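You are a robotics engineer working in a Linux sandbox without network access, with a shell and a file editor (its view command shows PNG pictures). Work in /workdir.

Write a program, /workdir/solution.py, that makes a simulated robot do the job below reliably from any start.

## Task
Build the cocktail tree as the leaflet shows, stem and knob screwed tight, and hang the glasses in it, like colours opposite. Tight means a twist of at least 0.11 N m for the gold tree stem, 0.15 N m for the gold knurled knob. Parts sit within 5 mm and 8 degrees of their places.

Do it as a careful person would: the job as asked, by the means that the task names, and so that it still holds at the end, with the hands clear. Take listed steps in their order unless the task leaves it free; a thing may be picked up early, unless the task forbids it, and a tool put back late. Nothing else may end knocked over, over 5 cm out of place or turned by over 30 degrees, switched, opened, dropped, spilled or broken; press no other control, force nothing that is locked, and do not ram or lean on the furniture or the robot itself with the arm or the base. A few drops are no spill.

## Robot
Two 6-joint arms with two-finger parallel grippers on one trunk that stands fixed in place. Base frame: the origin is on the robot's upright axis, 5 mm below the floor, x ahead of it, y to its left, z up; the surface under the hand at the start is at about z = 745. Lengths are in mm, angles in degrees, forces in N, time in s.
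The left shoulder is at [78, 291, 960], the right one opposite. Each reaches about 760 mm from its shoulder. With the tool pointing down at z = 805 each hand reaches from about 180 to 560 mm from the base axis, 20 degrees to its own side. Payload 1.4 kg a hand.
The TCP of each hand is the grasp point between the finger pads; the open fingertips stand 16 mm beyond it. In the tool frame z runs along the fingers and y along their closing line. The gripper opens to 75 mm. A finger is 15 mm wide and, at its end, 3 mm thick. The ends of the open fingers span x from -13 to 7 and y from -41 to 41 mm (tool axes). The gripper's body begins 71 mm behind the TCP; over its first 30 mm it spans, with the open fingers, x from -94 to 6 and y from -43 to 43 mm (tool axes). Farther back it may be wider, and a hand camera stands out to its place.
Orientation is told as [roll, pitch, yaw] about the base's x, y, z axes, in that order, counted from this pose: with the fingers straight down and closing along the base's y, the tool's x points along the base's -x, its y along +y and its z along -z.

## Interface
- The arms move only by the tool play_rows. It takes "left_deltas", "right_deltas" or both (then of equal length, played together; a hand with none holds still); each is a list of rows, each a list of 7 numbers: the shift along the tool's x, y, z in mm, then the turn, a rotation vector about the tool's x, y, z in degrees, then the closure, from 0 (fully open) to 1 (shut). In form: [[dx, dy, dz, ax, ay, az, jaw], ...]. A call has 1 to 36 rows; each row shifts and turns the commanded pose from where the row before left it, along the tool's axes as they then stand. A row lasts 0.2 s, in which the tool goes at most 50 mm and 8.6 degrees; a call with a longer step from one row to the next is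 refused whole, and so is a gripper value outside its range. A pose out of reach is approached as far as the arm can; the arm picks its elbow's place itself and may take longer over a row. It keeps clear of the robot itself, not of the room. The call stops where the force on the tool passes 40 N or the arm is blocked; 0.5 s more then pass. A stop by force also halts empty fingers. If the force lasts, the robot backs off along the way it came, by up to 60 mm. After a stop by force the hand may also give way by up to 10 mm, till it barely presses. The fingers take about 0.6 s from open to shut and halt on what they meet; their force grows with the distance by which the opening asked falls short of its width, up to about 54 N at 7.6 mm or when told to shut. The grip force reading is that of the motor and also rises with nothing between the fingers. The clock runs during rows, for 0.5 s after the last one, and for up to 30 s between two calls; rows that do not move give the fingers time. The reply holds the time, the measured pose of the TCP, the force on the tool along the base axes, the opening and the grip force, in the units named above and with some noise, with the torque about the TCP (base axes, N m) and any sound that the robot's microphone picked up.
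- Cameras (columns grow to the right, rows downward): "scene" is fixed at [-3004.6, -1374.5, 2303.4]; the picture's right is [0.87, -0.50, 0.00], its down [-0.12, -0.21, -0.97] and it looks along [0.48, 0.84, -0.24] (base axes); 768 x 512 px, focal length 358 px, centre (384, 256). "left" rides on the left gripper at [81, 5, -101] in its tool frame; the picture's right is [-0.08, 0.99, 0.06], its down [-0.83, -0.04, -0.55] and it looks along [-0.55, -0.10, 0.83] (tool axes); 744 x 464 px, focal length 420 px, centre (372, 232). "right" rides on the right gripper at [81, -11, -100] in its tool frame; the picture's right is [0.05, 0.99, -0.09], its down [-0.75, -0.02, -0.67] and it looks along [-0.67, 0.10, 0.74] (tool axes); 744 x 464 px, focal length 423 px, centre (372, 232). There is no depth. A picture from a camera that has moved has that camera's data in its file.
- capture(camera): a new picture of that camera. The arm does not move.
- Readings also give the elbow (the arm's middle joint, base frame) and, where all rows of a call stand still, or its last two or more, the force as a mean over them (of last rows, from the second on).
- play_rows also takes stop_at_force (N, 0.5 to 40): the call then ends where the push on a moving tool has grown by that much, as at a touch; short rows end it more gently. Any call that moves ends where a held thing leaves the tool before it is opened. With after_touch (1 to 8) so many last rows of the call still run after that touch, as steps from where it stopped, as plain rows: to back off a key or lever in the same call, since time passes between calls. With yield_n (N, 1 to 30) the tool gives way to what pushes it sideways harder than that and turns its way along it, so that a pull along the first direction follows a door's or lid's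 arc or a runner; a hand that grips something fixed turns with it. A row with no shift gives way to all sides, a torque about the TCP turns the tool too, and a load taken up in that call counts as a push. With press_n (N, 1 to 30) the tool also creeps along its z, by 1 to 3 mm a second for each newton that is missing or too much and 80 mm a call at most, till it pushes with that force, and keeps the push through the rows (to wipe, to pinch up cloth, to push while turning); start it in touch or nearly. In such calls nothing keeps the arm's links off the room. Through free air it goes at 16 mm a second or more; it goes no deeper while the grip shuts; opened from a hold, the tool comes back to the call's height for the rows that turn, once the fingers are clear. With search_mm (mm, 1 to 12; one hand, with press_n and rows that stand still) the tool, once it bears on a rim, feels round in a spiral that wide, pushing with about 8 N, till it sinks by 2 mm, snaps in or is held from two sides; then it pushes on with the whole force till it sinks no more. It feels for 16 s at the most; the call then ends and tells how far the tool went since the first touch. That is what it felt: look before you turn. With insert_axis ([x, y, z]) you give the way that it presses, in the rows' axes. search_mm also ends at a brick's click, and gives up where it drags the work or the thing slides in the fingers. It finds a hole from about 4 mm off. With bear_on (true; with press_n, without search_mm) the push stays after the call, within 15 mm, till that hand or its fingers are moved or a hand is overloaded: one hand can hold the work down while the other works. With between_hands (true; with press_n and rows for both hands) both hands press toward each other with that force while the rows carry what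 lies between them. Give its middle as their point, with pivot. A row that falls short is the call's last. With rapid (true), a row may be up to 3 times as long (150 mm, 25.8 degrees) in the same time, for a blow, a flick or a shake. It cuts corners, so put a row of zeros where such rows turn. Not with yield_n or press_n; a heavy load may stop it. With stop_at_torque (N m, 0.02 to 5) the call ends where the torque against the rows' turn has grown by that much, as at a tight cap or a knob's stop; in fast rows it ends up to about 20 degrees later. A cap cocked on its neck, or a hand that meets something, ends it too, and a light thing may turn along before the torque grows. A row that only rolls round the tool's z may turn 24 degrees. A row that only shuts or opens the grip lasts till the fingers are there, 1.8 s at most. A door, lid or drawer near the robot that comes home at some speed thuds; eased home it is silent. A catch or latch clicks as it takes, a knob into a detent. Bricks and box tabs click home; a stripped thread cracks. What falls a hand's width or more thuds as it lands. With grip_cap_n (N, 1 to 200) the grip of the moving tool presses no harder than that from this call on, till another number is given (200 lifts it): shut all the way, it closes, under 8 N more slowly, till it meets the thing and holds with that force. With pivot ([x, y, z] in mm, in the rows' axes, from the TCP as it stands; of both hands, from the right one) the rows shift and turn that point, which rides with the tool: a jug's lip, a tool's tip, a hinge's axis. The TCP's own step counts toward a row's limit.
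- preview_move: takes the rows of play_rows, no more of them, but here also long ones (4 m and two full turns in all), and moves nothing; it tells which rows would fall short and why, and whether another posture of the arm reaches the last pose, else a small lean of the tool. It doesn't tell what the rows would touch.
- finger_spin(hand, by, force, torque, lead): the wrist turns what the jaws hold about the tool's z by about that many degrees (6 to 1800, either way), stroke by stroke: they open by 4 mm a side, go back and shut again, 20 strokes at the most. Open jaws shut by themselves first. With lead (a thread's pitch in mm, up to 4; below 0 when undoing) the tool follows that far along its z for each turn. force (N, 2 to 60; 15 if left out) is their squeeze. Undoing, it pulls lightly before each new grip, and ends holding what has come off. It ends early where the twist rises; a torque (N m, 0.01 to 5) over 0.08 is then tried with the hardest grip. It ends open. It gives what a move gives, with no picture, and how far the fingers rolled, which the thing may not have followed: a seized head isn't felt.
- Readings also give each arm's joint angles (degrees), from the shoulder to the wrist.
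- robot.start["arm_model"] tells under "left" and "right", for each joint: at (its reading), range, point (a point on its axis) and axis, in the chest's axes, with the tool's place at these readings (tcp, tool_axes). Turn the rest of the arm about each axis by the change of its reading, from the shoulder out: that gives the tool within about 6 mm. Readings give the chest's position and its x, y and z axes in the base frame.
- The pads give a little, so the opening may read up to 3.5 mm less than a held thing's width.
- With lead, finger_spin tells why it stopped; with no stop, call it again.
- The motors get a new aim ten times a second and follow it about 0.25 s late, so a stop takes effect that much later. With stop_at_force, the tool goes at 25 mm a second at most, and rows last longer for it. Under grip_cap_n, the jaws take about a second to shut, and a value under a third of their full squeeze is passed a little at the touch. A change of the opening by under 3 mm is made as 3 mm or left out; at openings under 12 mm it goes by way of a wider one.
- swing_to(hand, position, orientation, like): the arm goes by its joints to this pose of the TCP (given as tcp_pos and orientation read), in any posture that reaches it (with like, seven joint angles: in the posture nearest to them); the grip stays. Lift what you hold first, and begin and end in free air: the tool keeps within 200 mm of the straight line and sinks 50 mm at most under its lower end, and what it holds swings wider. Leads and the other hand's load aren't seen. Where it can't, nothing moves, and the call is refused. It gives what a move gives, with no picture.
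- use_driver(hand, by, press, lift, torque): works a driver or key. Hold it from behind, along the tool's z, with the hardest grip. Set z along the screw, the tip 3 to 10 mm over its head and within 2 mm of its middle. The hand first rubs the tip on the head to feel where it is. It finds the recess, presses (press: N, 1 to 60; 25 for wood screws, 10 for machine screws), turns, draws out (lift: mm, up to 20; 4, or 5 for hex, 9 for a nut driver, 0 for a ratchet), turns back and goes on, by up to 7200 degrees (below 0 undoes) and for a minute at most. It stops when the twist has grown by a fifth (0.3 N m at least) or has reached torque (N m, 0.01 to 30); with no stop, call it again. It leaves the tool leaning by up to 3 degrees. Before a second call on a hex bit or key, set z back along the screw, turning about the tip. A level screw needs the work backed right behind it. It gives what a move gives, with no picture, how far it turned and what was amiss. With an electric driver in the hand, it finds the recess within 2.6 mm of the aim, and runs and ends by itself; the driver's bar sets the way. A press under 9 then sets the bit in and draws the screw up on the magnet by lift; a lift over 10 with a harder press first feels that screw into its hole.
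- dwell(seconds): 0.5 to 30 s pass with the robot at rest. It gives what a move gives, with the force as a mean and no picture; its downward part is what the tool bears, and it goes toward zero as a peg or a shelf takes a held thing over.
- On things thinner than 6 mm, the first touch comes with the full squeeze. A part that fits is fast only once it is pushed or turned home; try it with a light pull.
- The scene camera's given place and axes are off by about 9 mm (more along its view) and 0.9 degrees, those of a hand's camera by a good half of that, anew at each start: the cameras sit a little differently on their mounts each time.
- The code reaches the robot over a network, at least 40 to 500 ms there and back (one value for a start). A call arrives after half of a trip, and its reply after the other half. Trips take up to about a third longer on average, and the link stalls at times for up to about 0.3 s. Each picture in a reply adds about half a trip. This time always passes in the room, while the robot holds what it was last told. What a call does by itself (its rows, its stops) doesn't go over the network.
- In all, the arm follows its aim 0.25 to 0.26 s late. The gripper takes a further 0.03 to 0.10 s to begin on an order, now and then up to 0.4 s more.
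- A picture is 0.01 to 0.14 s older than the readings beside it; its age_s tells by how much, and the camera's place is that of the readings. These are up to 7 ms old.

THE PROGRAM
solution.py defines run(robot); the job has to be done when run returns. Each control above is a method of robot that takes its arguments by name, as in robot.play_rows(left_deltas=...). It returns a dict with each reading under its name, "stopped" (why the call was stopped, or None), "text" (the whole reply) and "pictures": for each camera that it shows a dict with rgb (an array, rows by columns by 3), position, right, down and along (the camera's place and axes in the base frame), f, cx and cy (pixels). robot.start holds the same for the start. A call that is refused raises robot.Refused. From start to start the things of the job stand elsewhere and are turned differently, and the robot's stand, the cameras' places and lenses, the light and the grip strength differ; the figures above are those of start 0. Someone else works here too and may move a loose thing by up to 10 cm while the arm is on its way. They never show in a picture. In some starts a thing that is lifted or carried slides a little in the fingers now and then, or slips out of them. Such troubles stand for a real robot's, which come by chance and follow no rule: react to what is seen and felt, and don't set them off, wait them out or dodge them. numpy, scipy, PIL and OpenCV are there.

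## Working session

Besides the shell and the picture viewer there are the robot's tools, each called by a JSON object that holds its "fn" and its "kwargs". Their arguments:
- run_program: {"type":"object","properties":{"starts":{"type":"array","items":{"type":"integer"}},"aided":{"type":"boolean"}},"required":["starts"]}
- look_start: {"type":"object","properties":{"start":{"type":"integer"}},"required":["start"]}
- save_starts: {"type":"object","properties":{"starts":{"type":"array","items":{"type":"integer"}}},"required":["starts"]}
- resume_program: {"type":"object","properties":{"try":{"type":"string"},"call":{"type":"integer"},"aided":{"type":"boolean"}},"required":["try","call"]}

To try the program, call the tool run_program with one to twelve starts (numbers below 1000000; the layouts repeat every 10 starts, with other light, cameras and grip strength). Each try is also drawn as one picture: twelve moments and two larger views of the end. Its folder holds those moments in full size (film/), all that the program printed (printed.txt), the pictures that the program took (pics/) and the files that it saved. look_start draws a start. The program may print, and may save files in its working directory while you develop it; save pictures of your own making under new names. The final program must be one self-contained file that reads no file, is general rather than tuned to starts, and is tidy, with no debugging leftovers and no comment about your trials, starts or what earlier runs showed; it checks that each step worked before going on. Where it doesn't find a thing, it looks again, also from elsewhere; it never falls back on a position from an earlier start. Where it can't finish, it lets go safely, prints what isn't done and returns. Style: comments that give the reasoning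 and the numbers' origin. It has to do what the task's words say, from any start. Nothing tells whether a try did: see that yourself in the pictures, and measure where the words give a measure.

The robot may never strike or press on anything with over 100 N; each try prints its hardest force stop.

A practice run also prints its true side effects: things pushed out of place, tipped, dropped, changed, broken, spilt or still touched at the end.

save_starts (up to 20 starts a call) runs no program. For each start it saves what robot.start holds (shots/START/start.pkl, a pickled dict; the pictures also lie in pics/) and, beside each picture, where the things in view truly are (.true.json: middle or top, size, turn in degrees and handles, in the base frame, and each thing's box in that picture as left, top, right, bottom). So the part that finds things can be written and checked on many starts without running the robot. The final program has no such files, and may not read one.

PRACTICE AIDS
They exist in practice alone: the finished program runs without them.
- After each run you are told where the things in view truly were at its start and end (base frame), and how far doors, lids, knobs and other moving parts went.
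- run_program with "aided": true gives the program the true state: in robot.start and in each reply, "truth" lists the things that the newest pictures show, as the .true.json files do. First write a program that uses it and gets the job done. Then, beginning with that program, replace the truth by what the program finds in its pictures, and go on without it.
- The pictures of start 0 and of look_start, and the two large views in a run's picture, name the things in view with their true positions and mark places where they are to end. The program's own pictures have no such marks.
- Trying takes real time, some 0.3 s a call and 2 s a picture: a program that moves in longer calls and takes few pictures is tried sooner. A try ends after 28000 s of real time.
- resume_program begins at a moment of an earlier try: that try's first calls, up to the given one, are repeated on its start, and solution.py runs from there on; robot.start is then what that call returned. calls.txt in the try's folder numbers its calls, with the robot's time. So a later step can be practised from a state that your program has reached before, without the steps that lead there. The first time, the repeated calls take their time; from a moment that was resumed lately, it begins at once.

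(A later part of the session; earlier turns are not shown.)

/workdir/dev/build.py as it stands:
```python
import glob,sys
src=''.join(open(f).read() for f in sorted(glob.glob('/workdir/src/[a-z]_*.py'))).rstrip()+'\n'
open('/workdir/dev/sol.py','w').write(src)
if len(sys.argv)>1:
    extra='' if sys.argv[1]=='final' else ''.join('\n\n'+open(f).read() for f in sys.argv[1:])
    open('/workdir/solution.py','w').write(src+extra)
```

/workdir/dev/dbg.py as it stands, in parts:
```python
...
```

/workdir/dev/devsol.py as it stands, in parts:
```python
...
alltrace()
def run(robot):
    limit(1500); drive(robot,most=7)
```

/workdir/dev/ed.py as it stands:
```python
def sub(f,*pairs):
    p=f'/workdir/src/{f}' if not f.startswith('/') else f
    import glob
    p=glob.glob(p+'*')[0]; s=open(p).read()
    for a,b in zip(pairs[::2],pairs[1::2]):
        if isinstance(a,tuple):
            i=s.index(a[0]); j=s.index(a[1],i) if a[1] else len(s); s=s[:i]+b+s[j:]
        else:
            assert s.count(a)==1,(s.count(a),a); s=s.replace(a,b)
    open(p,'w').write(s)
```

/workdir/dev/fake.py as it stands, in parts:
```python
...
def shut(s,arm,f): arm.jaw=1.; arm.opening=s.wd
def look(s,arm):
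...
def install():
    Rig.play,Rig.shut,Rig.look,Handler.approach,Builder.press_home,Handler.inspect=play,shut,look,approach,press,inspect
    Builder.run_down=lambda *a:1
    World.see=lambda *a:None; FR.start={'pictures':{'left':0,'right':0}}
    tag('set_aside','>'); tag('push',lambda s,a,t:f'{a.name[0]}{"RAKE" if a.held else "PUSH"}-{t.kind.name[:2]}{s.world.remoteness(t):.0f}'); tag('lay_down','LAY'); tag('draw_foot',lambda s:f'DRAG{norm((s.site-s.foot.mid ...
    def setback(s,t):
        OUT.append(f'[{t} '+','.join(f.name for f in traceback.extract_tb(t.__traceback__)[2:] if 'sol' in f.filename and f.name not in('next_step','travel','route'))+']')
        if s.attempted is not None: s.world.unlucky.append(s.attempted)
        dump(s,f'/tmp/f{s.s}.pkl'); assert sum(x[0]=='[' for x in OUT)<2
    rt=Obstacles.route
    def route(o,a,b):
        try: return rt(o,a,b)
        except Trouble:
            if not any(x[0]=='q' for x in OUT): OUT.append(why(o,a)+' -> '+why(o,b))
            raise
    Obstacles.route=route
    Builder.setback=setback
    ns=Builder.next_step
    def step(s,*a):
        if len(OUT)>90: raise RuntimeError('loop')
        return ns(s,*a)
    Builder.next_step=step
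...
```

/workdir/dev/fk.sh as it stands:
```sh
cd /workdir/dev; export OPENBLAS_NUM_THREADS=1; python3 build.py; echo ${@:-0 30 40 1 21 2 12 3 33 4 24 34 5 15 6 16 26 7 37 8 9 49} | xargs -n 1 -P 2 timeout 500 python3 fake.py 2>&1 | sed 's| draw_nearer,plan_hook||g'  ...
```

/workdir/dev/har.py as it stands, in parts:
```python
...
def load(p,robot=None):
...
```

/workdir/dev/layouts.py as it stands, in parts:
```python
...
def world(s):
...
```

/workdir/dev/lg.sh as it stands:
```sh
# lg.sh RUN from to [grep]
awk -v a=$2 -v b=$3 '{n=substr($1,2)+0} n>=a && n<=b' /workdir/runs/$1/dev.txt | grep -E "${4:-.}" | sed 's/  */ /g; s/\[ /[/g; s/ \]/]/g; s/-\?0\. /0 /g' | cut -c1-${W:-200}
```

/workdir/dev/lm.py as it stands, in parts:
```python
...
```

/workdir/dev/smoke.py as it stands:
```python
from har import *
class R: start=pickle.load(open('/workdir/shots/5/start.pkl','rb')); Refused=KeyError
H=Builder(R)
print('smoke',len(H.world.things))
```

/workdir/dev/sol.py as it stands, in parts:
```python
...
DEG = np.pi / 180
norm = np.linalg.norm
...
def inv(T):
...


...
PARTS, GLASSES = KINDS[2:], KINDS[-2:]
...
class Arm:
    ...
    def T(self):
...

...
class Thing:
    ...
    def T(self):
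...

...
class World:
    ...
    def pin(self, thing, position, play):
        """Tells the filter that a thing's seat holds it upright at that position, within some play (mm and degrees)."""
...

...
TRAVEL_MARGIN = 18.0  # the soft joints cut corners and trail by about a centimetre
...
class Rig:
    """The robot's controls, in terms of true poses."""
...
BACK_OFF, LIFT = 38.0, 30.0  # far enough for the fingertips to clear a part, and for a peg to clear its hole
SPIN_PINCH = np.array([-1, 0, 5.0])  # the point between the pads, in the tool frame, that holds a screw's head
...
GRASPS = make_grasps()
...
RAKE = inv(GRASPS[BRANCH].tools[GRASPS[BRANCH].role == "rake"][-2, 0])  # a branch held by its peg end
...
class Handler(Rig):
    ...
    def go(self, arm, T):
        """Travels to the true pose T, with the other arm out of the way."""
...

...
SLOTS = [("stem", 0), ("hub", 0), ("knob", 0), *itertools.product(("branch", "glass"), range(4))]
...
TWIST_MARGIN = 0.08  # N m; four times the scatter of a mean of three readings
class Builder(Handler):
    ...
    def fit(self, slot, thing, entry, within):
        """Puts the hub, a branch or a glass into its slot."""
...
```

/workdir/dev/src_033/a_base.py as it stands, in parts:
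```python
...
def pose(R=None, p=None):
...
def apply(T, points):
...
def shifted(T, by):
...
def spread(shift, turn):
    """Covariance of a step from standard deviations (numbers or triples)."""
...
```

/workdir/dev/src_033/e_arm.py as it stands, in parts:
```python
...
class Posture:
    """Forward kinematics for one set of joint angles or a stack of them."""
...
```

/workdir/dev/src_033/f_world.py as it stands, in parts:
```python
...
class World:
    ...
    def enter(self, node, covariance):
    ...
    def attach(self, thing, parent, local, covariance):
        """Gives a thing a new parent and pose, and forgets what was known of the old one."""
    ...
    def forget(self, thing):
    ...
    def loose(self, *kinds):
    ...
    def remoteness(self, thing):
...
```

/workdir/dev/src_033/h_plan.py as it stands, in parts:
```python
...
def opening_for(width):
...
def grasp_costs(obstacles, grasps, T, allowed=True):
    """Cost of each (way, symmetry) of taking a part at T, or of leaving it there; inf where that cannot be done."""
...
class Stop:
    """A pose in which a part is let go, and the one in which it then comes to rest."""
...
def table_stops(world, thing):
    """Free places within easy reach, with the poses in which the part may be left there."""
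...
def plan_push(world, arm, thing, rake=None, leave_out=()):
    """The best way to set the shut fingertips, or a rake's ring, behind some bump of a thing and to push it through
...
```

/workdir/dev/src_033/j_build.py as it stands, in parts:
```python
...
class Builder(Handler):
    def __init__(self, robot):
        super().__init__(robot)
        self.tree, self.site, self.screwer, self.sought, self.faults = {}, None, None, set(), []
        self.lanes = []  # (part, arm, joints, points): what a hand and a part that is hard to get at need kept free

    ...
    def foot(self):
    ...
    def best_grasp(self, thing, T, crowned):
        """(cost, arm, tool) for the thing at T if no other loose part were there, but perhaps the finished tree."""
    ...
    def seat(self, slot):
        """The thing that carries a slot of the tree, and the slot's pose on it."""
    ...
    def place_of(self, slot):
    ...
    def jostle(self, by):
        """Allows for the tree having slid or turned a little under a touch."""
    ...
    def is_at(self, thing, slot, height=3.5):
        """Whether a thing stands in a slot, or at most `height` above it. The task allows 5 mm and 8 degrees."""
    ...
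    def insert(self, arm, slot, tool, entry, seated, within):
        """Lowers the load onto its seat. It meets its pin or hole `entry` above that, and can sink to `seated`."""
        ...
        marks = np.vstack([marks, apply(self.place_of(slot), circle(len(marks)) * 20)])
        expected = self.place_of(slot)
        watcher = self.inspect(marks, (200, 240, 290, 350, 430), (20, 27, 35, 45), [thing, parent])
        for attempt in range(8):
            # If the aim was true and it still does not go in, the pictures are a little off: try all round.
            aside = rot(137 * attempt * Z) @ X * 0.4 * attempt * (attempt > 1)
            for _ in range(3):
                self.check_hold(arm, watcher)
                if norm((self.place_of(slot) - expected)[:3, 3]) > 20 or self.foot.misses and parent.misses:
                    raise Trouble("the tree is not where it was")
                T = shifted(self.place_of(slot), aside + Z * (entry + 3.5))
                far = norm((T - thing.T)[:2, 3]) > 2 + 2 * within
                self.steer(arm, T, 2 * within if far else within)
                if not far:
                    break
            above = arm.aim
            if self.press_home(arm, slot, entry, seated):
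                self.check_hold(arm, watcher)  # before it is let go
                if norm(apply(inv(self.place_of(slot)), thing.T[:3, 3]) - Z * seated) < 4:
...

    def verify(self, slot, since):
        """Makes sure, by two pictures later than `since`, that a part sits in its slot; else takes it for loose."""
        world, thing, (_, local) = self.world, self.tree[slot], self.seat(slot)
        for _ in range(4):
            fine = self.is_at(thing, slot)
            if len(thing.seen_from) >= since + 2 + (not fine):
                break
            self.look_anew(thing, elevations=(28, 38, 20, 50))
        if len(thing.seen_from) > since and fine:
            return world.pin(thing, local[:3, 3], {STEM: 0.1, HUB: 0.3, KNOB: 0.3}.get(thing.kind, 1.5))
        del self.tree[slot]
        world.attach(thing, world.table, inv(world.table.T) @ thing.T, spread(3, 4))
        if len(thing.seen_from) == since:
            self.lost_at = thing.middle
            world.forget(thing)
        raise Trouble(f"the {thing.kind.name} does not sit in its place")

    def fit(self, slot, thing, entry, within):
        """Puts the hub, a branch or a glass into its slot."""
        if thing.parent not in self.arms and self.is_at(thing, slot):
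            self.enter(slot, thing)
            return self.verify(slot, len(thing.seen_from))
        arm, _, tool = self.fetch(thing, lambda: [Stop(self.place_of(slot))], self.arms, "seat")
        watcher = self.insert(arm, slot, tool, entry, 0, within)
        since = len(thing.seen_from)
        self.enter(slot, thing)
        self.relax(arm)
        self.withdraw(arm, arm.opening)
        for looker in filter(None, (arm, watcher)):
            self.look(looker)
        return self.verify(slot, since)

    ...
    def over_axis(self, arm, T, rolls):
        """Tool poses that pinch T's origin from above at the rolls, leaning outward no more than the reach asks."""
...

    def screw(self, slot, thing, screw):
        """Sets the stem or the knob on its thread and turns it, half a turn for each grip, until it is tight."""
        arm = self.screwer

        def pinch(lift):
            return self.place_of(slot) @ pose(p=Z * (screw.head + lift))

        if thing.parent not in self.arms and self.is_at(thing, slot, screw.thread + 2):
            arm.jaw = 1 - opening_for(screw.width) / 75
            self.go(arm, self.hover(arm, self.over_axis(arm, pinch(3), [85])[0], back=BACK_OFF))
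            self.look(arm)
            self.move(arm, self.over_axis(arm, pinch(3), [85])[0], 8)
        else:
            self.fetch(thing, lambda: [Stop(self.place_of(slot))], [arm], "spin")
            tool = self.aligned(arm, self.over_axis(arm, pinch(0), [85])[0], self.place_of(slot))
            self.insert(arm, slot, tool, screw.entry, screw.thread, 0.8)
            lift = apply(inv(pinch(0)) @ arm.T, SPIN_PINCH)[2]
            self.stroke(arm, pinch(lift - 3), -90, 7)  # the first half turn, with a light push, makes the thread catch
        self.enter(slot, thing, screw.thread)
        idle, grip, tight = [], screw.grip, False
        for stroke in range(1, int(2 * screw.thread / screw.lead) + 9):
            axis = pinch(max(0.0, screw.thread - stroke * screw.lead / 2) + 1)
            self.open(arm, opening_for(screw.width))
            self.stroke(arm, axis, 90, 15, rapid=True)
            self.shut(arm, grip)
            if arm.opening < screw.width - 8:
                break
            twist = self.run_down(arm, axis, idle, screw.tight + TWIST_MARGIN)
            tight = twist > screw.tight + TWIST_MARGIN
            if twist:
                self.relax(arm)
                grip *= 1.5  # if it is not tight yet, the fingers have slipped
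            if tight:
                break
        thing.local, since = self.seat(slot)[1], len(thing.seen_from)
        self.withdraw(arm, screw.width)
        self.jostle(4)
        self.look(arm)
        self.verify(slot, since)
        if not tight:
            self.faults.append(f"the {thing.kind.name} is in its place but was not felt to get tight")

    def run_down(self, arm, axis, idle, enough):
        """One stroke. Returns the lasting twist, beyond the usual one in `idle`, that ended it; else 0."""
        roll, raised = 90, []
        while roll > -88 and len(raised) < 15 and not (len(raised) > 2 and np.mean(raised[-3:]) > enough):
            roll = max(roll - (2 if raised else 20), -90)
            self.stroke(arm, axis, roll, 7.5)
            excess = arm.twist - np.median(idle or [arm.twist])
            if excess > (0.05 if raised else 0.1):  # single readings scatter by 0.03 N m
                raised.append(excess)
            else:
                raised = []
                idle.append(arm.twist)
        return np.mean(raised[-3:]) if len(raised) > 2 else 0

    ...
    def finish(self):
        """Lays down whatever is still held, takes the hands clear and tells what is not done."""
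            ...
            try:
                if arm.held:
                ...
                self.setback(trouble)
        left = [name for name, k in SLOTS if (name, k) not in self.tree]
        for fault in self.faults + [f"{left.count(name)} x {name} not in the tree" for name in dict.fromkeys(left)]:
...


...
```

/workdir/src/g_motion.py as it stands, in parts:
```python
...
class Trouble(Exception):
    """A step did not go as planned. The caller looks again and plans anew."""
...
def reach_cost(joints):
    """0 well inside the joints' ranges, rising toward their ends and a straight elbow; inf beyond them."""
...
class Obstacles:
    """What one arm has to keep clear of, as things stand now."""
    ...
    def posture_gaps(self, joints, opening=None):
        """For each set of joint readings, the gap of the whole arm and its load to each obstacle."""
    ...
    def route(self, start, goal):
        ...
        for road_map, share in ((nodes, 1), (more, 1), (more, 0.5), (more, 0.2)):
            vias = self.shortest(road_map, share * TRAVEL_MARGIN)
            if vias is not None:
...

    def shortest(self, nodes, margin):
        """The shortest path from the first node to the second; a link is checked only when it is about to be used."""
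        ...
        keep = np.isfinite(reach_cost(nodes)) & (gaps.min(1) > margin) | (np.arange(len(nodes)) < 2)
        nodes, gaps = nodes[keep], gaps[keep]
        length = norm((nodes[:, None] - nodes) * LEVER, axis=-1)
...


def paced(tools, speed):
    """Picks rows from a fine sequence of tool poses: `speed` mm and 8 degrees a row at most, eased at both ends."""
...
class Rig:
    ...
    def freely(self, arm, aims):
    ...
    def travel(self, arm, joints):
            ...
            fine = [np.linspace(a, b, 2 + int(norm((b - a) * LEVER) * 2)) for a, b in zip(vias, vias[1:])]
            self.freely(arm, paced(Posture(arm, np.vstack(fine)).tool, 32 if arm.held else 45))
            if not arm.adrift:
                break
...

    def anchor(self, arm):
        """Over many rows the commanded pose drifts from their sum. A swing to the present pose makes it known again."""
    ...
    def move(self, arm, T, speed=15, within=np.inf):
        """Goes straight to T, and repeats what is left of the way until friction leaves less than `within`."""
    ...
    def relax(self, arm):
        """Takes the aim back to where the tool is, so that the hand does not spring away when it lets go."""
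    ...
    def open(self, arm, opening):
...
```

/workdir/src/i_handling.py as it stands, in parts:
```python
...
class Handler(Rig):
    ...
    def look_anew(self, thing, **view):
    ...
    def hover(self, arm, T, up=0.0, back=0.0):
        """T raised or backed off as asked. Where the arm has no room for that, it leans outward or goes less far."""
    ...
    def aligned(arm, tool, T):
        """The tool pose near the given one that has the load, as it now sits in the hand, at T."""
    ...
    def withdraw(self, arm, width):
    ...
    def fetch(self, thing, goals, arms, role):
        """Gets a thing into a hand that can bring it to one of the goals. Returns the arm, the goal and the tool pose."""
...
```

```bash
cd /workdir/dev; cat > e1.py <<'E'
from ed import sub
sub('g_',
'self.shortest(road_map, share * TRAVEL_MARGIN)','self.shortest(road_map, share)',
('    def shortest(self','        nodes, gaps = nodes[keep]'),
'''    def shortest(self, nodes, share):
        """The shortest path from the first node to the second; a link is checked only when it is about to be used.
        Toward what is close at either end, only a share of the usual margin is kept."""
        gaps = self.posture_gaps(nodes)
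        margin = TRAVEL_MARGIN * np.where(gaps[:2].min(0) < TRAVEL_MARGIN, share, (1 + share) / 2)
        keep = np.isfinite(reach_cost(nodes)) & (gaps > margin).all(1) | (np.arange(len(nodes)) < 2)
''',
'''            self.freely(arm, paced(Posture(arm, np.vstack(fine)).tool, 32 if arm.held else 45))
''','''            self.freely(arm, [aim for leg in fine for aim in paced(Posture(arm, leg).tool, 32 if arm.held else 45)])
''')
sub('j_',
'''                if norm((self.place_of(slot) - expected)[:3, 3]) > 20 or self.foot.misses and parent.misses:
                    raise Trouble("the tree is not where it was")
''','''                lost = parent.misses > (0 if self.foot.misses else 1)
                if lost or norm((self.place_of(slot) - expected)[:3, 3]) > 20:
                    raise Trouble("the tree is not where it was")
''',
('    def verify(self','    def fit(self'),
'''    def disown(self, slot):
        """Takes what is in a slot for a loose part again."""
        thing = self.tree.pop(slot)
        thing.seated = False
        self.world.attach(thing, self.world.table, inv(self.world.table.T) @ thing.T, spread(3, 4))

    def verify(self, slot, since):
        """Makes sure, by two sightings after the first `since`, that a part sits in its slot."""
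        world, thing, (_, local) = self.world, self.tree[slot], self.seat(slot)
        for _ in range(4):
            fine = self.is_at(thing, slot)
            if len(thing.seen_from) >= since + 2 + (not fine):
                break
            self.look_anew(thing, elevations=(28, 38, 20, 50))
        if len(thing.seen_from) > since and fine:
            return world.pin(thing, local[:3, 3], {STEM: 0.1, HUB: 0.3, KNOB: 0.3}.get(thing.kind, 1.5))
        self.disown(slot)
        if len(thing.seen_from) == since:
            self.lost_at = thing.middle
            world.forget(thing)
        raise Trouble(f"the {thing.kind.name} does not sit in its place")

''',
('    def screw(self','    def run_down'),
'''    def screw(self, slot, thing, screw):
        """Sets the stem or the knob on its thread, unless it stands there already, and screws it tight."""
        arm = self.screwer

        def pinch(lift):
            return self.place_of(slot) @ pose(p=Z * (screw.head + lift))

        if thing.parent not in self.arms and self.is_at(thing, slot, screw.thread + 2):
            arm.jaw = 1 - opening_for(screw.width + 10) / 75
            self.go(arm, self.hover(arm, self.over_axis(arm, pinch(3), [85])[0], back=BACK_OFF))
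            self.look(arm)
            self.move(arm, self.over_axis(arm, pinch(3), [85])[0], 8, within=2)
        else:
            self.fetch(thing, lambda: [Stop(self.place_of(slot))], [arm], "spin")
            tool = self.aligned(arm, self.over_axis(arm, pinch(0), [85])[0], self.place_of(slot))
            arm.adrift = True  # the strokes need the commanded pose exactly
            self.insert(arm, slot, tool, screw.entry, screw.thread, 0.8)
            lift = apply(inv(pinch(0)) @ arm.T, SPIN_PINCH)[2]
            self.stroke(arm, pinch(lift - 3), -90, 7)  # the first half turn, with a light push, makes the thread catch
        self.enter(slot, thing, screw.thread)
        try:
            tight = self.tighten(arm, pinch, screw)
            thing.local, since, arm.adrift = self.seat(slot)[1], len(thing.seen_from), True
            self.withdraw(arm, screw.width)
        except Trouble:
            self.disown(slot)
            raise
        self.jostle(4)
        self.look(arm)
        self.verify(slot, since)
        self.slack[thing.kind] = 0 if tight else self.slack[thing.kind] + 1
        if 0 < self.slack[thing.kind] < 3:
            self.disown(slot)
            raise Trouble(f"the {thing.kind.name} was not felt to get tight")

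    def tighten(self, arm, pinch, screw):
        """Turns a screw by half a turn for each grip; returns whether it got tight."""
        idle, grip, lag = [], screw.grip, np.zeros(3)
        for stroke in range(1, int(2 * screw.thread / screw.lead) + 9):
            axis = pinch(max(0.0, screw.thread - stroke * screw.lead / 2) + 1)
            self.open(arm, opening_for(screw.width + 10))
            for _ in range(3):
                self.stroke(arm, shifted(axis, lag), 90, 15, rapid=True)
                miss = axis[:3, 3] - apply(arm.T, SPIN_PINCH)
                lag += 0.5 * miss * (norm(miss) < 10)
                if norm(miss) < 3:
                    break
            else:
                return False
            self.shut(arm, grip)
            if arm.opening < screw.width - 8:
                return False
            twist = self.run_down(arm, shifted(axis, lag), idle, screw.tight + TWIST_MARGIN)
            if twist:
                self.relax(arm)
                grip *= 1.5  # if it is not tight yet, the fingers have slipped
            if twist > screw.tight + TWIST_MARGIN:
                return True
        return False

''',
'''self.sought, self.faults = {}, None, None, set(), []
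''','''self.sought = {}, None, None, set()
        self.slack = collections.Counter()  # how often a screwed part was not felt to get tight
''',
('        left = [name for name, k in SLOTS','\n\ndef run('),
'''        left = collections.Counter(name for name, k in SLOTS if (name, k) not in self.tree)
        faults = [f"the {kind.name} was not felt to get tight" for kind, count in self.slack.items() if count]
        faults += [f"{count} x {name} not in the tree" for name, count in left.items()]
        print("Not done: " + "; ".join(faults) + "." if faults else "The tree is built and the glasses hang in it.")
''')
sub('/workdir/dev/fake.py','    Builder.run_down=lambda *a:1\n','    Builder.run_down=lambda *a:1\n    def anchor(s,a): a.adrift=False\n    Rig.anchor=anchor\n')
E
python3 e1.py; python3 build.py; python3 smoke.py; time C=330 bash fk.sh 0 30 1 2 3 33 4 5 6 7 17 37 8 9 49
```

```text
smoke 3
0 11 12s [433.4 161.4] >Lhu DRAG123 Lfo >Lbr >Lkn >Lbr~ Rst Lst Lst+ Lhu+ Lkn Lkn+ Lbr+ Lbr+ Lbr Lbr+ Lbr+ Lpu+ Rpi+ Rpi+ Rpu (blind)+
30 11 13s [473.3 172.2] >Lbr >Lhu DRAG163 Lfo >Lbr >Lbr~ Rst Rst Lst+ Lhu+ Lkn Lkn Lkn+3 Lbr+ Lbr+ Rbr Lbr+ Lbr+ Lpu+ Rpi+ Rpi+ Rpu+
2 11 17s [384.3  56.8] DRAG138 Rfo >Lbr~ >Lbr Lst~ Lst+ Rhu+ Rkn Lkn Lkn+ Lbr Lbr+ Lbr Lbr+ Lbr+ Lbr Lbr+ Rpi+ Rpu+ Rpu+ Rpi+
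1 11 17s [ 471.3 -171. ] >Lst DRAG172 Rfo >Rpi Lst Rst+ Rhu+ Rkn Rkn+ Lbr Rbr+ Lbr Rbr+ Lbr Rbr+ Lbr Lbr Rbr+ Rpi+ Rpu+ Rpu+ Rpi+
3 11 10s [ 432.4 -158. ] >Lst DRAG136 Rfo Lst Rst+ Rhu+ Rkn Rkn+ Lbr Rbr+ Rbr+ Rbr+ Lbr+ Rpu+ Rpi (blind)+ Rpi+ Rpu+
4 11 10s [433.9 221.2] DRAG83 Lfo >Lkn Lst Lst Lst+ Lhu+ Lkn Lkn+ Lbr+ Lbr Lbr+ Lbr Lbr+ Lbr Lbr+ Lpu+ Lpi+ Rpi+ Rpu (blind)+
33 11 42s [445.4 223.9] >Lbr >Lbr >Lst DRAG295 Lfo DRAG190 Lfo DRAG89 Lfo >Lbr >lPUSH-kn716 >Lkn Lst+ Rhu+ Lkn Lkn+ Lbr+ Lbr+ Lbr Lbr+ Lbr+ Lpu+ Rpi+ Rpi+ Rpu (blind)+
6 11 11s [462. 269.] Lst Lst+ Lhu+ Lkn Lkn Lkn+ Lbr Lbr+ Lbr Lbr+ Lbr+ Lbr+ Lpu+ Lpi+ Lpi+ Lpu+
7 11 36s [445.3 238.7] >Lbr >Lhu DRAG314 Lfo DRAG195 Lfo DRAG75 Lfo >Lbr >lPUSH-br817 >Lbr~ Rst Rst Lst+ Lhu+ Rkn Rkn Lkn+ Lbr Lbr+ Lbr+ Lbr+ Lbr Lbr+ Lpu+ Rpi+ Rpi+ Rpu+
5 11 80s [440.3 174.6] DRAG130 Lfo >Lbr >>Rpi >Rhu~ >lPUSH-br752 >Lbr~ >lPUSH-kn768 >Lkn~ Rst Lst+ Rhu+ Lkn Lkn Lkn+ Lbr+ Lbr+ Lbr+ Lbr Lbr+ Rpu+ Lpi+ Rpi (blind)+ Lpu+
37 11 14s [372.1  41.5] >Lhu DRAG168 Rfo DRAG48 Lfo >Lkn Rst Lst Lst+ Lhu+ Lkn Lkn+ Rbr+ Lbr+ Lbr Lbr+ Lbr Lbr+ Lpu+ Rpi+ Rpu+ Rpi (blind)+
17 11 32s [445.3 238.7] >Lbr >Lhu DRAG314 Lfo DRAG195 Lfo DRAG75 Lfo >Lbr >lPUSH-br817 >Lbr~ Rst Rst Lst+ Lhu+ Rkn Rkn Lkn+ Lbr Lbr+ Lbr+ Lbr+ Lbr Lbr+ Lpu+ Rpi+ Rpi+ Rpu+
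8 11 16s [395.4 119.1] >Lbr DRAG86 Lfo >Rkn >Lbr Rst Lst+ Rhu+ Rkn Lkn+ Lbr+ Lbr+ Lbr+ Lbr+ Lpi+ Rpu+ Rpu (blind)+ Rpi+
9 11 11s [440.2 103.1] >Lbr DRAG174 Lfo >Lkn Rst Lst+ Lhu+ Lkn Lkn+ Lbr Lbr+ Lbr+ Lbr+ Lbr Lbr+ Lpi+ Rpu+ Rpu+ Rpi+
49 11 15s [ 434.1 -156.6] >Rbr DRAG169 Rfo DRAG58 Rfo >Rhu >Lkn >Rbr Rst Rst+ Rhu+ Lkn Rkn+ Lbr Rbr+ Rbr+ Lbr Rbr+ Rbr Rbr+ Rpi+ Rpu+ Rpu+ Rpi+
real	3m1.890s
user	4m59.689s
sys	0m22.183s
```

```bash
cd /workdir/dev; cat pu.py dc.py tm.py; for s in 28 48 58 12; do echo $s; W=170 bash lg.sh 034_start$s 0 2000 '##|>> (pick|put|push|rake|draw|lay)' | cut -c1-130 | tail -12; done
```

```text
"""pu.py RUN : each push: where the tip went relative to the thing"""
from har import *
import re
r=sys.argv[1].replace('.','_start'); L=open(f'/workdir/runs/{r}/dev.txt').read().split('\n'); cnt=0
for i,l in enumerate(L):
    m=re.match(r'\[(\d+) \d+\] ([lr]) 20 \[',l)
    if not m or not any('>> push' in x for x in L[i-16:i]) or not re.search(r' -?0\. +-?0\. +-?0\. *\]',l): continue
    kind=[x for x in L[:i] if '>> push' in x][-1]; mid=np.array(re.search(r'\[([^\]]*)\] *$',kind).group(1).split(),float)
    pic=next(int(x.split('PIC ')[1].split()[0]) for x in L[i::-1] if 'PIC' in x); nxt=next(x for x in L[i:] if 'PIC' in x)
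    w,arm,data=load(f'/workdir/runs/{r}/ov/{pic}.pkl'); data['rgb']=cv2.imdecode(data['rgb'],1); w.white=w.white*1.; w.not_white=w.not_white*1.; w.see(arm,data)
    t=min(w.loose(),key=lambda t:norm(t.middle-mid)); tip=apply(arm.held.local,RING_MIDDLE-4*Z) if arm.held else 16*Z
    G=pose(frame(Z,t.middle-arm.base),[*t.middle[:2],w.height])
    def at(x):
        p,o=[np.array(y.split(),float) for y in re.search(r'-> \[([^\]]*)\] \[([^\]]*)\]',x).groups()]
        return inv(G)@arm.true_pose(pose(Rotation.from_euler('xyz',o,degrees=True).as_matrix()@DOWN,p))
    w2=load(f'/workdir/runs/{r}/ov/{pic+2}.pkl')[0]; t2=min(w2.loose(t.kind),key=lambda u:norm(u.middle-mid),default=t)
    a=at(L[i-1]); pts=apply(arm.held.local,BRANCH.bulk) if arm.held else SHUT_FINGERS
    print(m.group(1),'pic',pic,m.group(2),t.kind.name[:4],round(norm((t.middle-arm.base)[:2])),'ax',(inv(G)@t.T)[:3,2],'tip',apply(a,tip).round(),'->',apply(at(l),tip).round(),'x',a[:3,0],'gap',round(t.kind.shape.distance(apply(inv(t.T)@G@a,pts)).min(),1),'moved',apply(inv(G),t2.middle)[:2].round())
    cnt+=1
    if cnt>=int(sys.argv[2]): break
"""why not discovered: dc.py 027.6:48 COLOUR"""
from har import *
r,n=sys.argv[1].replace('.','_start').split(':')
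w,arm,data=load(f'/workdir/runs/{r}/ov/{n}.pkl'); data['rgb']=cv2.imdecode(data['rgb'],1); w.white=w.white*1.; w.not_white=w.not_white*1.
print([k.name for k in w.lacking()])
f=View.identify
def g(s,kinds,around,*a):
    k,fit=f(s,kinds,around,*a); print('identify',kinds[0].name,around,a[:2],fit and (fit.support,fit.share)); return k,fit
View.identify=g
ad=View.add
View.add=lambda s,k,fit:(lambda r:(print('add',r),r)[1])(ad(s,k,fit))
v=w.see(arm,data); c=getattr(S,sys.argv[2])
cv2.imwrite('/tmp/m.png',cv2.resize(np.hstack([data['rgb'][...,::-1],cv2.cvtColor((255*np.clip(v.picture.maps[c],0,1)).astype(np.uint8),8)]),None,fx=.6,fy=.6))
"""table maps: tm.py RUN[:ck]..."""
from har import *
from lm import mont
import glob
ims=[]
for a in sys.argv[1:]:
    r=a.replace('.','_start').split(':'); ck=r[1] if len(r)>1 else max(int(os.path.basename(f)[:-4]) for f in glob.glob(f'/workdir/runs/{r[0]}/ck/*'))
    w=load(f'/workdir/runs/{r[0]}/ck/{ck}.pkl').world
    m=w.table_margin(box(MAP_X,MAP_Y,[0])).reshape(w.white.shape)
    im=np.zeros(m.shape+(3,),np.uint8); n=w.white+w.not_white
    im[...,1]=np.where(n>0,255*w.white/np.maximum(n,1),0); im[...,0]=np.where(n>0,255*w.not_white/np.maximum(n,1),0); im[...,2]=(m>0)*200
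    ims.append(cv2.resize(im[::-1,::-1],None,fx=2,fy=2,interpolation=0))
mont(ims,cols=3,labels=sys.argv[1:],sc=1)
28
[241 498] >> pick right branch[498.6 -120.5 750.6] 
[250 516] >> push right hub[859.9 -119.2 757.7]
[262 544] >> push right hub[827.4 -69.8 757.8]
[263 544] ## TROUBLE the hub cannot be pushed as planned ['draw_nearer:2166', 'rake_in:2017', 'push:1991']
[264 550] >> put_down right stop[450.2 -120 765.4][0.2 0 1.] 
[274 568] ## TROUBLE the hub is out of reach ['draw_nearer:2169']
[277 584] ## TROUBLE the hub is out of reach ['draw_nearer:2169']
[280 600] ## TROUBLE the hub is out of reach ['draw_nearer:2169']
[284 621] ## TROUBLE the hub is out of reach ['draw_nearer:2169']
[287 636] ## TROUBLE the hub is out of reach ['draw_nearer:2169']
[291 657] ## TROUBLE the hub is out of reach ['draw_nearer:2169']
[292 670] ## END 0 pics 67 cpu 155
48
[222 403] >> pick right branch[481.9 -101.1 748.4] 
[232 419] >> push right hub[857.2 -120.8 755.8]
[247 445] >> push right hub[827.7 -70 756.3]
[248 445] ## TROUBLE the hub cannot be pushed as planned ['draw_nearer:2166', 'rake_in:2017', 'push:1991']
[249 449] >> put_down right stop[455.1 -176.8 764.1][0.1 -0.2 1.] 
[258 466] ## TROUBLE the hub is out of reach ['draw_nearer:2169']
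[261 479] ## TROUBLE the hub is out of reach ['draw_nearer:2169']
[265 499] ## TROUBLE the hub is out of reach ['draw_nearer:2169']
[268 512] ## TROUBLE the hub is out of reach ['draw_nearer:2169']
[272 533] ## TROUBLE the hub is out of reach ['draw_nearer:2169']
[275 548] ## TROUBLE the hub is out of reach ['draw_nearer:2169']
[276 560] ## END 0 pics 67 cpu 153
58
[216 377] >> pick right branch[580.6 -38.1 753.] 
[227 393] >> push right hub[859.1 -125.8 759.6]
[242 418] >> push right hub[828.9 -74.7 759.7]
[243 418] ## TROUBLE the hub cannot be pushed as planned ['draw_nearer:2166', 'rake_in:2017', 'push:1991']
[244 422] >> put_down right stop[436.8 -235.1 767.3][0.2 -0.1 1.] 
[254 436] ## TROUBLE the hub is out of reach ['draw_nearer:2169']
[257 449] ## TROUBLE the hub is out of reach ['draw_nearer:2169']
[261 468] ## TROUBLE the hub is out of reach ['draw_nearer:2169']
[265 486] ## TROUBLE the hub is out of reach ['draw_nearer:2169']
[269 506] ## TROUBLE the hub is out of reach ['draw_nearer:2169']
[273 525] ## TROUBLE the hub is out of reach ['draw_nearer:2169']
[274 538] ## END 0 pics 66 cpu 146
12
[159 273] ## TROUBLE there is no way to handle the branch ['draw_nearer:2166', 'rake_in:2013', 'fetch:1958']
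[162 292] >> rake_in right branch[847.6 -159. 767.5]
[162 292] ## TROUBLE there is no way to handle the branch ['draw_nearer:2166', 'rake_in:2013', 'fetch:1958']
[165 309] >> rake_in right branch[847.6 -159. 767.5]
[165 309] ## TROUBLE there is no way to handle the branch ['draw_nearer:2166', 'rake_in:2013', 'fetch:1958']
[168 327] >> rake_in right branch[847.6 -159.1 767.5]
[168 327] ## TROUBLE there is no way to handle the branch ['draw_nearer:2166', 'rake_in:2013', 'fetch:1958']
[171 345] >> rake_in right branch[847.6 -159.2 767.5]
[171 345] ## TROUBLE there is no way to handle the branch ['draw_nearer:2166', 'rake_in:2013', 'fetch:1958']
[174 362] >> rake_in right branch[847.6 -159.2 767.6]
[174 362] ## TROUBLE there is no way to handle the branch ['draw_nearer:2166', 'rake_in:2013', 'fetch:1958']
[175 377] ## END 0 pics 50 cpu 102
```

```bash
cd /workdir/dev; cat top.py | head -50; ls ../runs/034_start28/ck ../runs/034_start12/ck; cat > t.py <<'E'
from har import *
H=load('/workdir/runs/034_start28/ck/275.pkl'); w=H.world
for t in w.things: print(t.kind.name,t.middle,round(w.remoteness(t)),np.arctan2(t.T[1,0],t.T[0,0])/DEG)
for t in w.loose(*PARTS):
  if w.remoteness(t)>760:
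    for arm in H.arms:
        for rake in (None,RAKE):
            for lo in ([],w.loose(*PARTS)):
                t0=time.time(); p=plan_push(w,arm,t,rake,lo)
                if p: print(t.kind.name,arm.name,rake is not None,bool(lo),round(p.cost,1),p.way,p.tool[:3,3],round(time.time()-t0,1))
E
python3 t.py
```

```text
from har import *
def top(H,sc=.5):
    w=H.world; im=np.full((int(950*sc),int(1600*sc),3),60,np.uint8)
    px=lambda p:np.c_[(800-np.atleast_2d(p)[:,1])*sc,(950-np.atleast_2d(p)[:,0])*sc].astype(np.int32)
    g=box(MAP_X,MAP_Y,[0]); cv2.fillConvexPoly(im,cv2.convexHull(px(g[w.table_margin(g)>0])),(235,235,235))
    col={GOLD:(200,160,0),WALNUT:(90,50,20),MARBLE:(60,100,70),BEECH:(220,180,140),PINK:(255,120,170),PURPLE:(130,60,200)}
    for t in sorted(w.things,key=lambda t:t.middle[2]):
        for c,k in zip(t.kind.shape.corners,t.kind.shape.colours): cv2.fillConvexPoly(im,cv2.convexHull(px(apply(t.T,c))),col[k])
    for a in H.arms:
        for sh,T in a.bodies():
            for c in sh.corners: cv2.polylines(im,[cv2.convexHull(px(apply(T,c)))],True,(0,0,0))
        cv2.circle(im,tuple(px(a.base)[0].tolist()),int(690*sc),(255,0,0))
    if H.site is not None: cv2.circle(im,tuple(px(H.site)[0].tolist()),int(130*sc),(0,0,255))
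    return im
def why(o,q):
    p=Posture(o.arm,(q+o.arm.joint_errors(q))[None]); return f'q{q} all{o.of_postures(q[None])} links{o.of_links(p)} hand{o.of_hand(p.tool,hand_spheres(45))}'
if __name__=='__main__':
    from lm import mont
    mont([top(load(f)) for f in sys.argv[1:]],cols=2,labels=[f[-12:] for f in sys.argv[1:]])
../runs/034_start12/ck:
0.pkl
110.pkl
126.pkl
140.pkl
157.pkl
160.pkl
163.pkl
166.pkl
169.pkl
172.pkl
57.pkl
75.pkl
90.pkl

../runs/034_start28/ck:
0.pkl
108.pkl
128.pkl
141.pkl
160.pkl
182.pkl
200.pkl
219.pkl
264.pkl
272.pkl
275.pkl
278.pkl
281.pkl
285.pkl
288.pkl
30.pkl
48.pkl
67.pkl
86.pkl
foot [445.2 209.8 766.1] 441 4.822471293255278
branch rest [625.3 392.5 756.6] 608 113.637098526488
branch [ 502.1 -118.7  749.8] 522 0.07048388650608521
branch [618.9 421.9 766.5] 604 -150.0912236376475
knob [ 459.9 -221.8  767.5] 451 -0.0008406569900844807
branch [500.6 441.1 750.1] 508 90.83108501079283
pink glass [ 479.9 -338.4  782.1] 458 0.0007112020799955748
pink glass [ 560.5 -421.6  782.3] 545 0.0016710588513533947
purple glass [ 459.3 -420.   782.3] 453 0.009144179223992275
stem [ 904.4 -308.7  763.5] 867 -41.20113529699696
branch [555.2  -4.3 750. ] 614 163.2594672532877
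purple glass [836.4 -14.6 782.2] 846 -6.048098526430122
hub [828.4 -68.9 756.5] 828 23.172221022667014
stem right True False -6.0 [-61.3 -51.4   0. ] [ 813. -239.  813.] 2.6
stem right True True -6.2 [-51.4 -61.3   0. ] [ 812.1 -234.1  791.5] 2.7
purple glass left True True -9.2 [-51.4 -61.3   0. ] [785.7  86.3 791.5] 1.5
purple glass right True True -8.8 [-61.3  51.4   0. ] [ 787.5 -108.8  791.2] 1.3
```

```bash
cd /workdir/dev; python3 top.py ../runs/034_start28/ck/219.pkl ../runs/034_start28/ck/275.pkl ../runs/034_start12/ck/57.pkl ../runs/034_start12/ck/157.pkl
```

```text
(no output)
```

View /tmp/m.png

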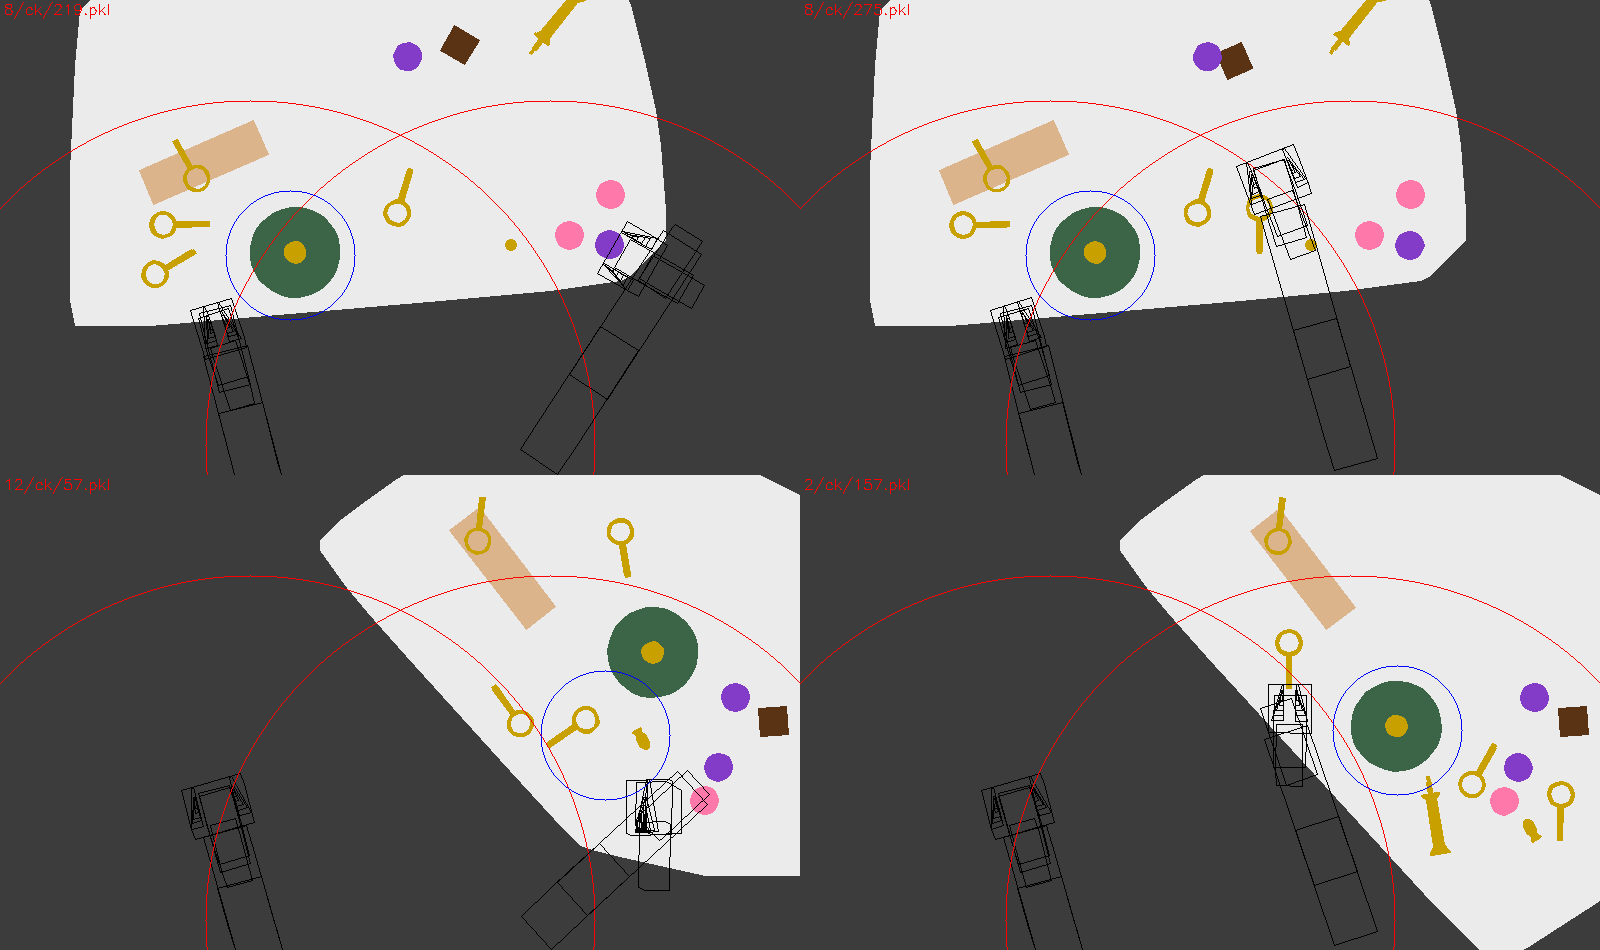

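```bash
cd /workdir/dev; W=170 bash lg.sh 034_start12 126 160 '##|>> ' | cut -c1-130; cat > t.py <<'E'
from har import *
H=load('/workdir/runs/034_start12/ck/160.pkl'); w=H.world
for t in w.things: print(t.kind.name,t.middle,round(w.remoteness(t)),t.parent is w.table,t.T[:3,0],H.best_grasp(t,t.T,False)[0] if t.kind in PARTS else '')
arm=H.arms[1]
ahead = pose(BRANCH.rests[0][0], arm.base + [480, 0, -50])
g=GRASPS[BRANCH]; al=g.role=='rake'
for t in w.loose(BRANCH):
    o=Obstacles(w,arm,[t],other_arm=False)
    print(grasp_costs(o,g,ahead,al)[al].T,grasp_costs(o,g,t.T,al)[al].T)
    st=table_stops(w,t); print(len(st),sorted((round(grasp_costs(o,g,s.rest,al).min(),1),*s.rest[:2,3].round()) for s in st)[:4])
E
python3 t.py
```

```text
[126 223] >> set_aside branch[478.3 -220 751.1]
[126 223] >> fetch branch[478.3 -220 751.1] 
[126 223] >> pick right branch[478.3 -220 751.1] 
[133 233] >> put_down right stop[403.2 -584.9 766.4][-0.2 0.1 1.] 
[140 244] >> set_aside branch[802.7 -445.3 750.9]
[140 244] >> fetch branch[802.7 -445.3 750.9] 
[140 244] >> pick right branch[802.7 -445.3 750.9] 
[149 257] >> put_down right stop[530.2 -180 766.4][0.2 0 1.] 
[157 270] >> set_aside branch[847.5 -159. 767.4]
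[157 270] >> fetch branch[847.5 -159. 767.4] 
[157 270] >> make_way branch[847.5 -159. 767.4]
[157 270] >> look_anew branch[847.5 -159. 767.4]
[159 273] >> rake_in right branch[847.5 -159.1 767.5]
[159 273] >> fetch branch[359.2 -560.2 751.2] 
[159 273] ## TROUBLE there is no way to handle the branch ['draw_nearer:2166', 'rake_in:2013', 'fetch:1958']
[160 289] >> set_aside branch[847.5 -159.1 767.5]
[160 289] >> fetch branch[847.5 -159.1 767.5] 
[160 289] >> make_way branch[847.5 -159.1 767.5]
[160 289] >> look_anew branch[847.5 -159.1 767.5]
foot [ 447.8 -392.6  767.4] 443 True [ 1. -0. -0.] 
pink glass [ 347.4 -829.9  783.4] 628 True [ 1. -0.  0.] 0.20676384032643613
pink glass [ 297.9 -608.6  783.4] 428 True [1. 0. 0.] 0.06666672988650597
hub [ 456.9 -747.4  758.7] 631 True [1.  0.1 0. ] 0.39878526232468303
knob [ 240.4 -662.3  757.8] 452 True [ 0.  0. -1.] 0.36014108848948123
branch rest [ 761.7 -205.9  758.2] 736 True [0.8 0.6 0. ] 
branch [ 278.2 -721.4  751.2] 519 True [ 1.  -0.  -0.2] 0.09529014554649992
branch [ 359.2 -560.2  751.2] 448 True [-0.8  0.5 -0.2] 0.09769201998603974
purple glass [ 364.8 -636.4  783.3] 487 True [1. 0. 0.] 0.06667428410607784
purple glass [ 504.5 -669.7  783.1] 605 True [1. 0. 0.] 0.1494329137524636
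branch [ 847.5 -159.1  767.5] 823 True [-1.   0.1  0. ] inf
branch [ 581.8 -177.8  751.2] 575 True [ 1.  -0.  -0.2] 0.12858817443014128
stem [ 269.9 -468.   764.8] 332 True [-0. -0. -1.] 0.24899742509321982
[[0.3 0.3 0.3]] [[0.4 0.5 inf]]
51 [(np.float64(0.3), np.float64(210.0), np.float64(-760.0)), (np.float64(0.3), np.float64(217.0), np.float64(-735.0)), (np.float64(0.3), np.float64(610.0), np.float64(-80.0)), (np.float64(0.3), np.float64(617.0), np.float64(-105.0))]
[[0.3 0.3 0.3]] [[inf inf inf]]
37 [(np.float64(0.3), np.float64(610.0), np.float64(-80.0)), (np.float64(0.3), np.float64(617.0), np.float64(-105.0)), (np.float64(0.3), np.float64(635.0), np.float64(-123.0)), (np.float64(0.3), np.float64(637.0), np.float64(-465.0))]
[[0.3 0.3 0.3]] [[inf inf inf]]
37 [(np.float64(0.3), np.float64(610.0), np.float64(-80.0)), (np.float64(0.3), np.float64(617.0), np.float64(-105.0)), (np.float64(0.3), np.float64(635.0), np.float64(-123.0)), (np.float64(0.3), np.float64(637.0), np.float64(-465.0))]
[[0.3 0.3 0.3]] [[4.4 4.6 inf]]
50 [(np.float64(0.3), np.float64(537.0), np.float64(-155.0)), (np.float64(0.3), np.float64(595.0), np.float64(-257.0)), (np.float64(0.3), np.float64(610.0), np.float64(-100.0)), (np.float64(0.3), np.float64(617.0), np.float64(-125.0))]
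```

{"fn": "save_starts", "kwargs": {"starts": [100,101,102,103,104,105,106,107,108,109,110,111,112,113,114,115,116,117,118,119]}}

```text
shots/100: start.pkl, pics/000_scene.true.json, pics/000_right.true.json, pics/000_left.true.json
shots/101: start.pkl, pics/000_scene.true.json, pics/000_right.true.json, pics/000_left.true.json
shots/102: start.pkl, pics/000_scene.true.json, pics/000_right.true.json, pics/000_left.true.json
shots/103: start.pkl, pics/000_scene.true.json, pics/000_right.true.json, pics/000_left.true.json
shots/104: start.pkl, pics/000_scene.true.json, pics/000_right.true.json, pics/000_left.true.json
shots/105: start.pkl, pics/000_scene.true.json, pics/000_right.true.json, pics/000_left.true.json
shots/106: start.pkl, pics/000_scene.true.json, pics/000_right.true.json, pics/000_left.true.json
shots/107: start.pkl, pics/000_scene.true.json, pics/000_right.true.json, pics/000_left.true.json
shots/108: start.pkl, pics/000_scene.true.json, pics/000_right.true.json, pics/000_left.true.json
shots/109: start.pkl, pics/000_scene.true.json, pics/000_right.true.json, pics/000_left.true.json
shots/110: start.pkl, pics/000_scene.true.json, pics/000_right.true.json, pics/000_left.true.json
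shots/111: start.pkl, pics/000_scene.true.json, pics/000_right.true.json, pics/000_left.true.json
shots/112: start.pkl, pics/000_scene.true.json, pics/000_right.true.json, pics/000_left.true.json
shots/113: start.pkl, pics/000_scene.true.json, pics/000_right.true.json, pics/000_left.true.json
shots/114: start.pkl, pics/000_scene.true.json, pics/000_right.true.json, pics/000_left.true.json
shots/115: start.pkl, pics/000_scene.true.json, pics/000_right.true.json, pics/000_left.true.json
shots/116: start.pkl, pics/000_scene.true.json, pics/000_right.true.json, pics/000_left.true.json
shots/117: start.pkl, pics/000_scene.true.json, pics/000_right.true.json, pics/000_left.true.json
shots/118: start.pkl, pics/000_scene.true.json, pics/000_right.true.json, pics/000_left.true.json
shots/119: start.pkl, pics/000_scene.true.json, pics/000_right.true.json, pics/000_left.true.json
```

```bash
cd /workdir/dev; cat layouts.py | head -40
```

```text
import json,glob,numpy as np,pickle
def things(s):
    seen={}
    for c in ['left','right','scene']:
        for t in json.load(open(f'/workdir/shots/{s}/pics/000_{c}.true.json'))['things']: seen[(t['name'],tuple(t['centre']))]=t
    return list(seen.values())
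def R(a): a=np.radians(a); return np.array([[np.cos(a),-np.sin(a)],[np.sin(a),np.cos(a)]])
def foot(s): return [t for t in things(s) if 'foot' in t['name']][0]
S=sorted(int(p.split('/')[-1]) for p in glob.glob('/workdir/shots/*'))
LAY={}
for s in S:
    try: f=foot(s)
    except IndexError: continue
    for t in things(s):
        p=R(-f['yaw'])@(np.array(t['centre'][:2])-f['centre'][:2]); l=LAY.setdefault(s%10,[])
        if not any(n==t['name'] and np.linalg.norm(p-q)<30 for n,q,*_ in l): l.append((t['name'],p,t['yaw']-f['yaw'],t['tilt'],t['centre'][2]-f['foot_top_z'][0]))
def world(s):
    f=foot(s); return [(n,R(f['yaw'])@p+f['centre'][:2],y+f['yaw'],t,z) for n,p,y,t,z in LAY[s%10] if any(k in n for k in('tree','knob','hub','cordial','rest'))]
if __name__=='__main__':
  for s in S:
    try: W=world(s)
    except IndexError: print(s,'no foot'); continue
    d=lambda p:int(min(np.hypot(p[0]-60,p[1]-y) for y in(300,-300)))
    far=sorted([(d(p),n.split()[-1][:2]) for n,p,*_ in W if 'rest' not in n and 'foot' not in n])[::-1]; f=foot(s)
    print(s,[int(x) for x in f['centre'][:2]],d(f['centre']),'rot',int(f['yaw']-foot(s%10)['yaw']),'minx',int(min(w[1][0] for w in W)),' '.join(f'{n}{x}' for x,n in far if x>660 or x==far[0][0]))
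```

```bash
cd /workdir/dev; python3 layouts.py | awk '{print $1%10, $0}' | sort -n -s -k1,1 | cut -d' ' -f2- | sed 's/minx [0-9]* //' | cut -c1-80 | paste - - | column -t -s$'\t'
```

```text
bash: column: command not found
```

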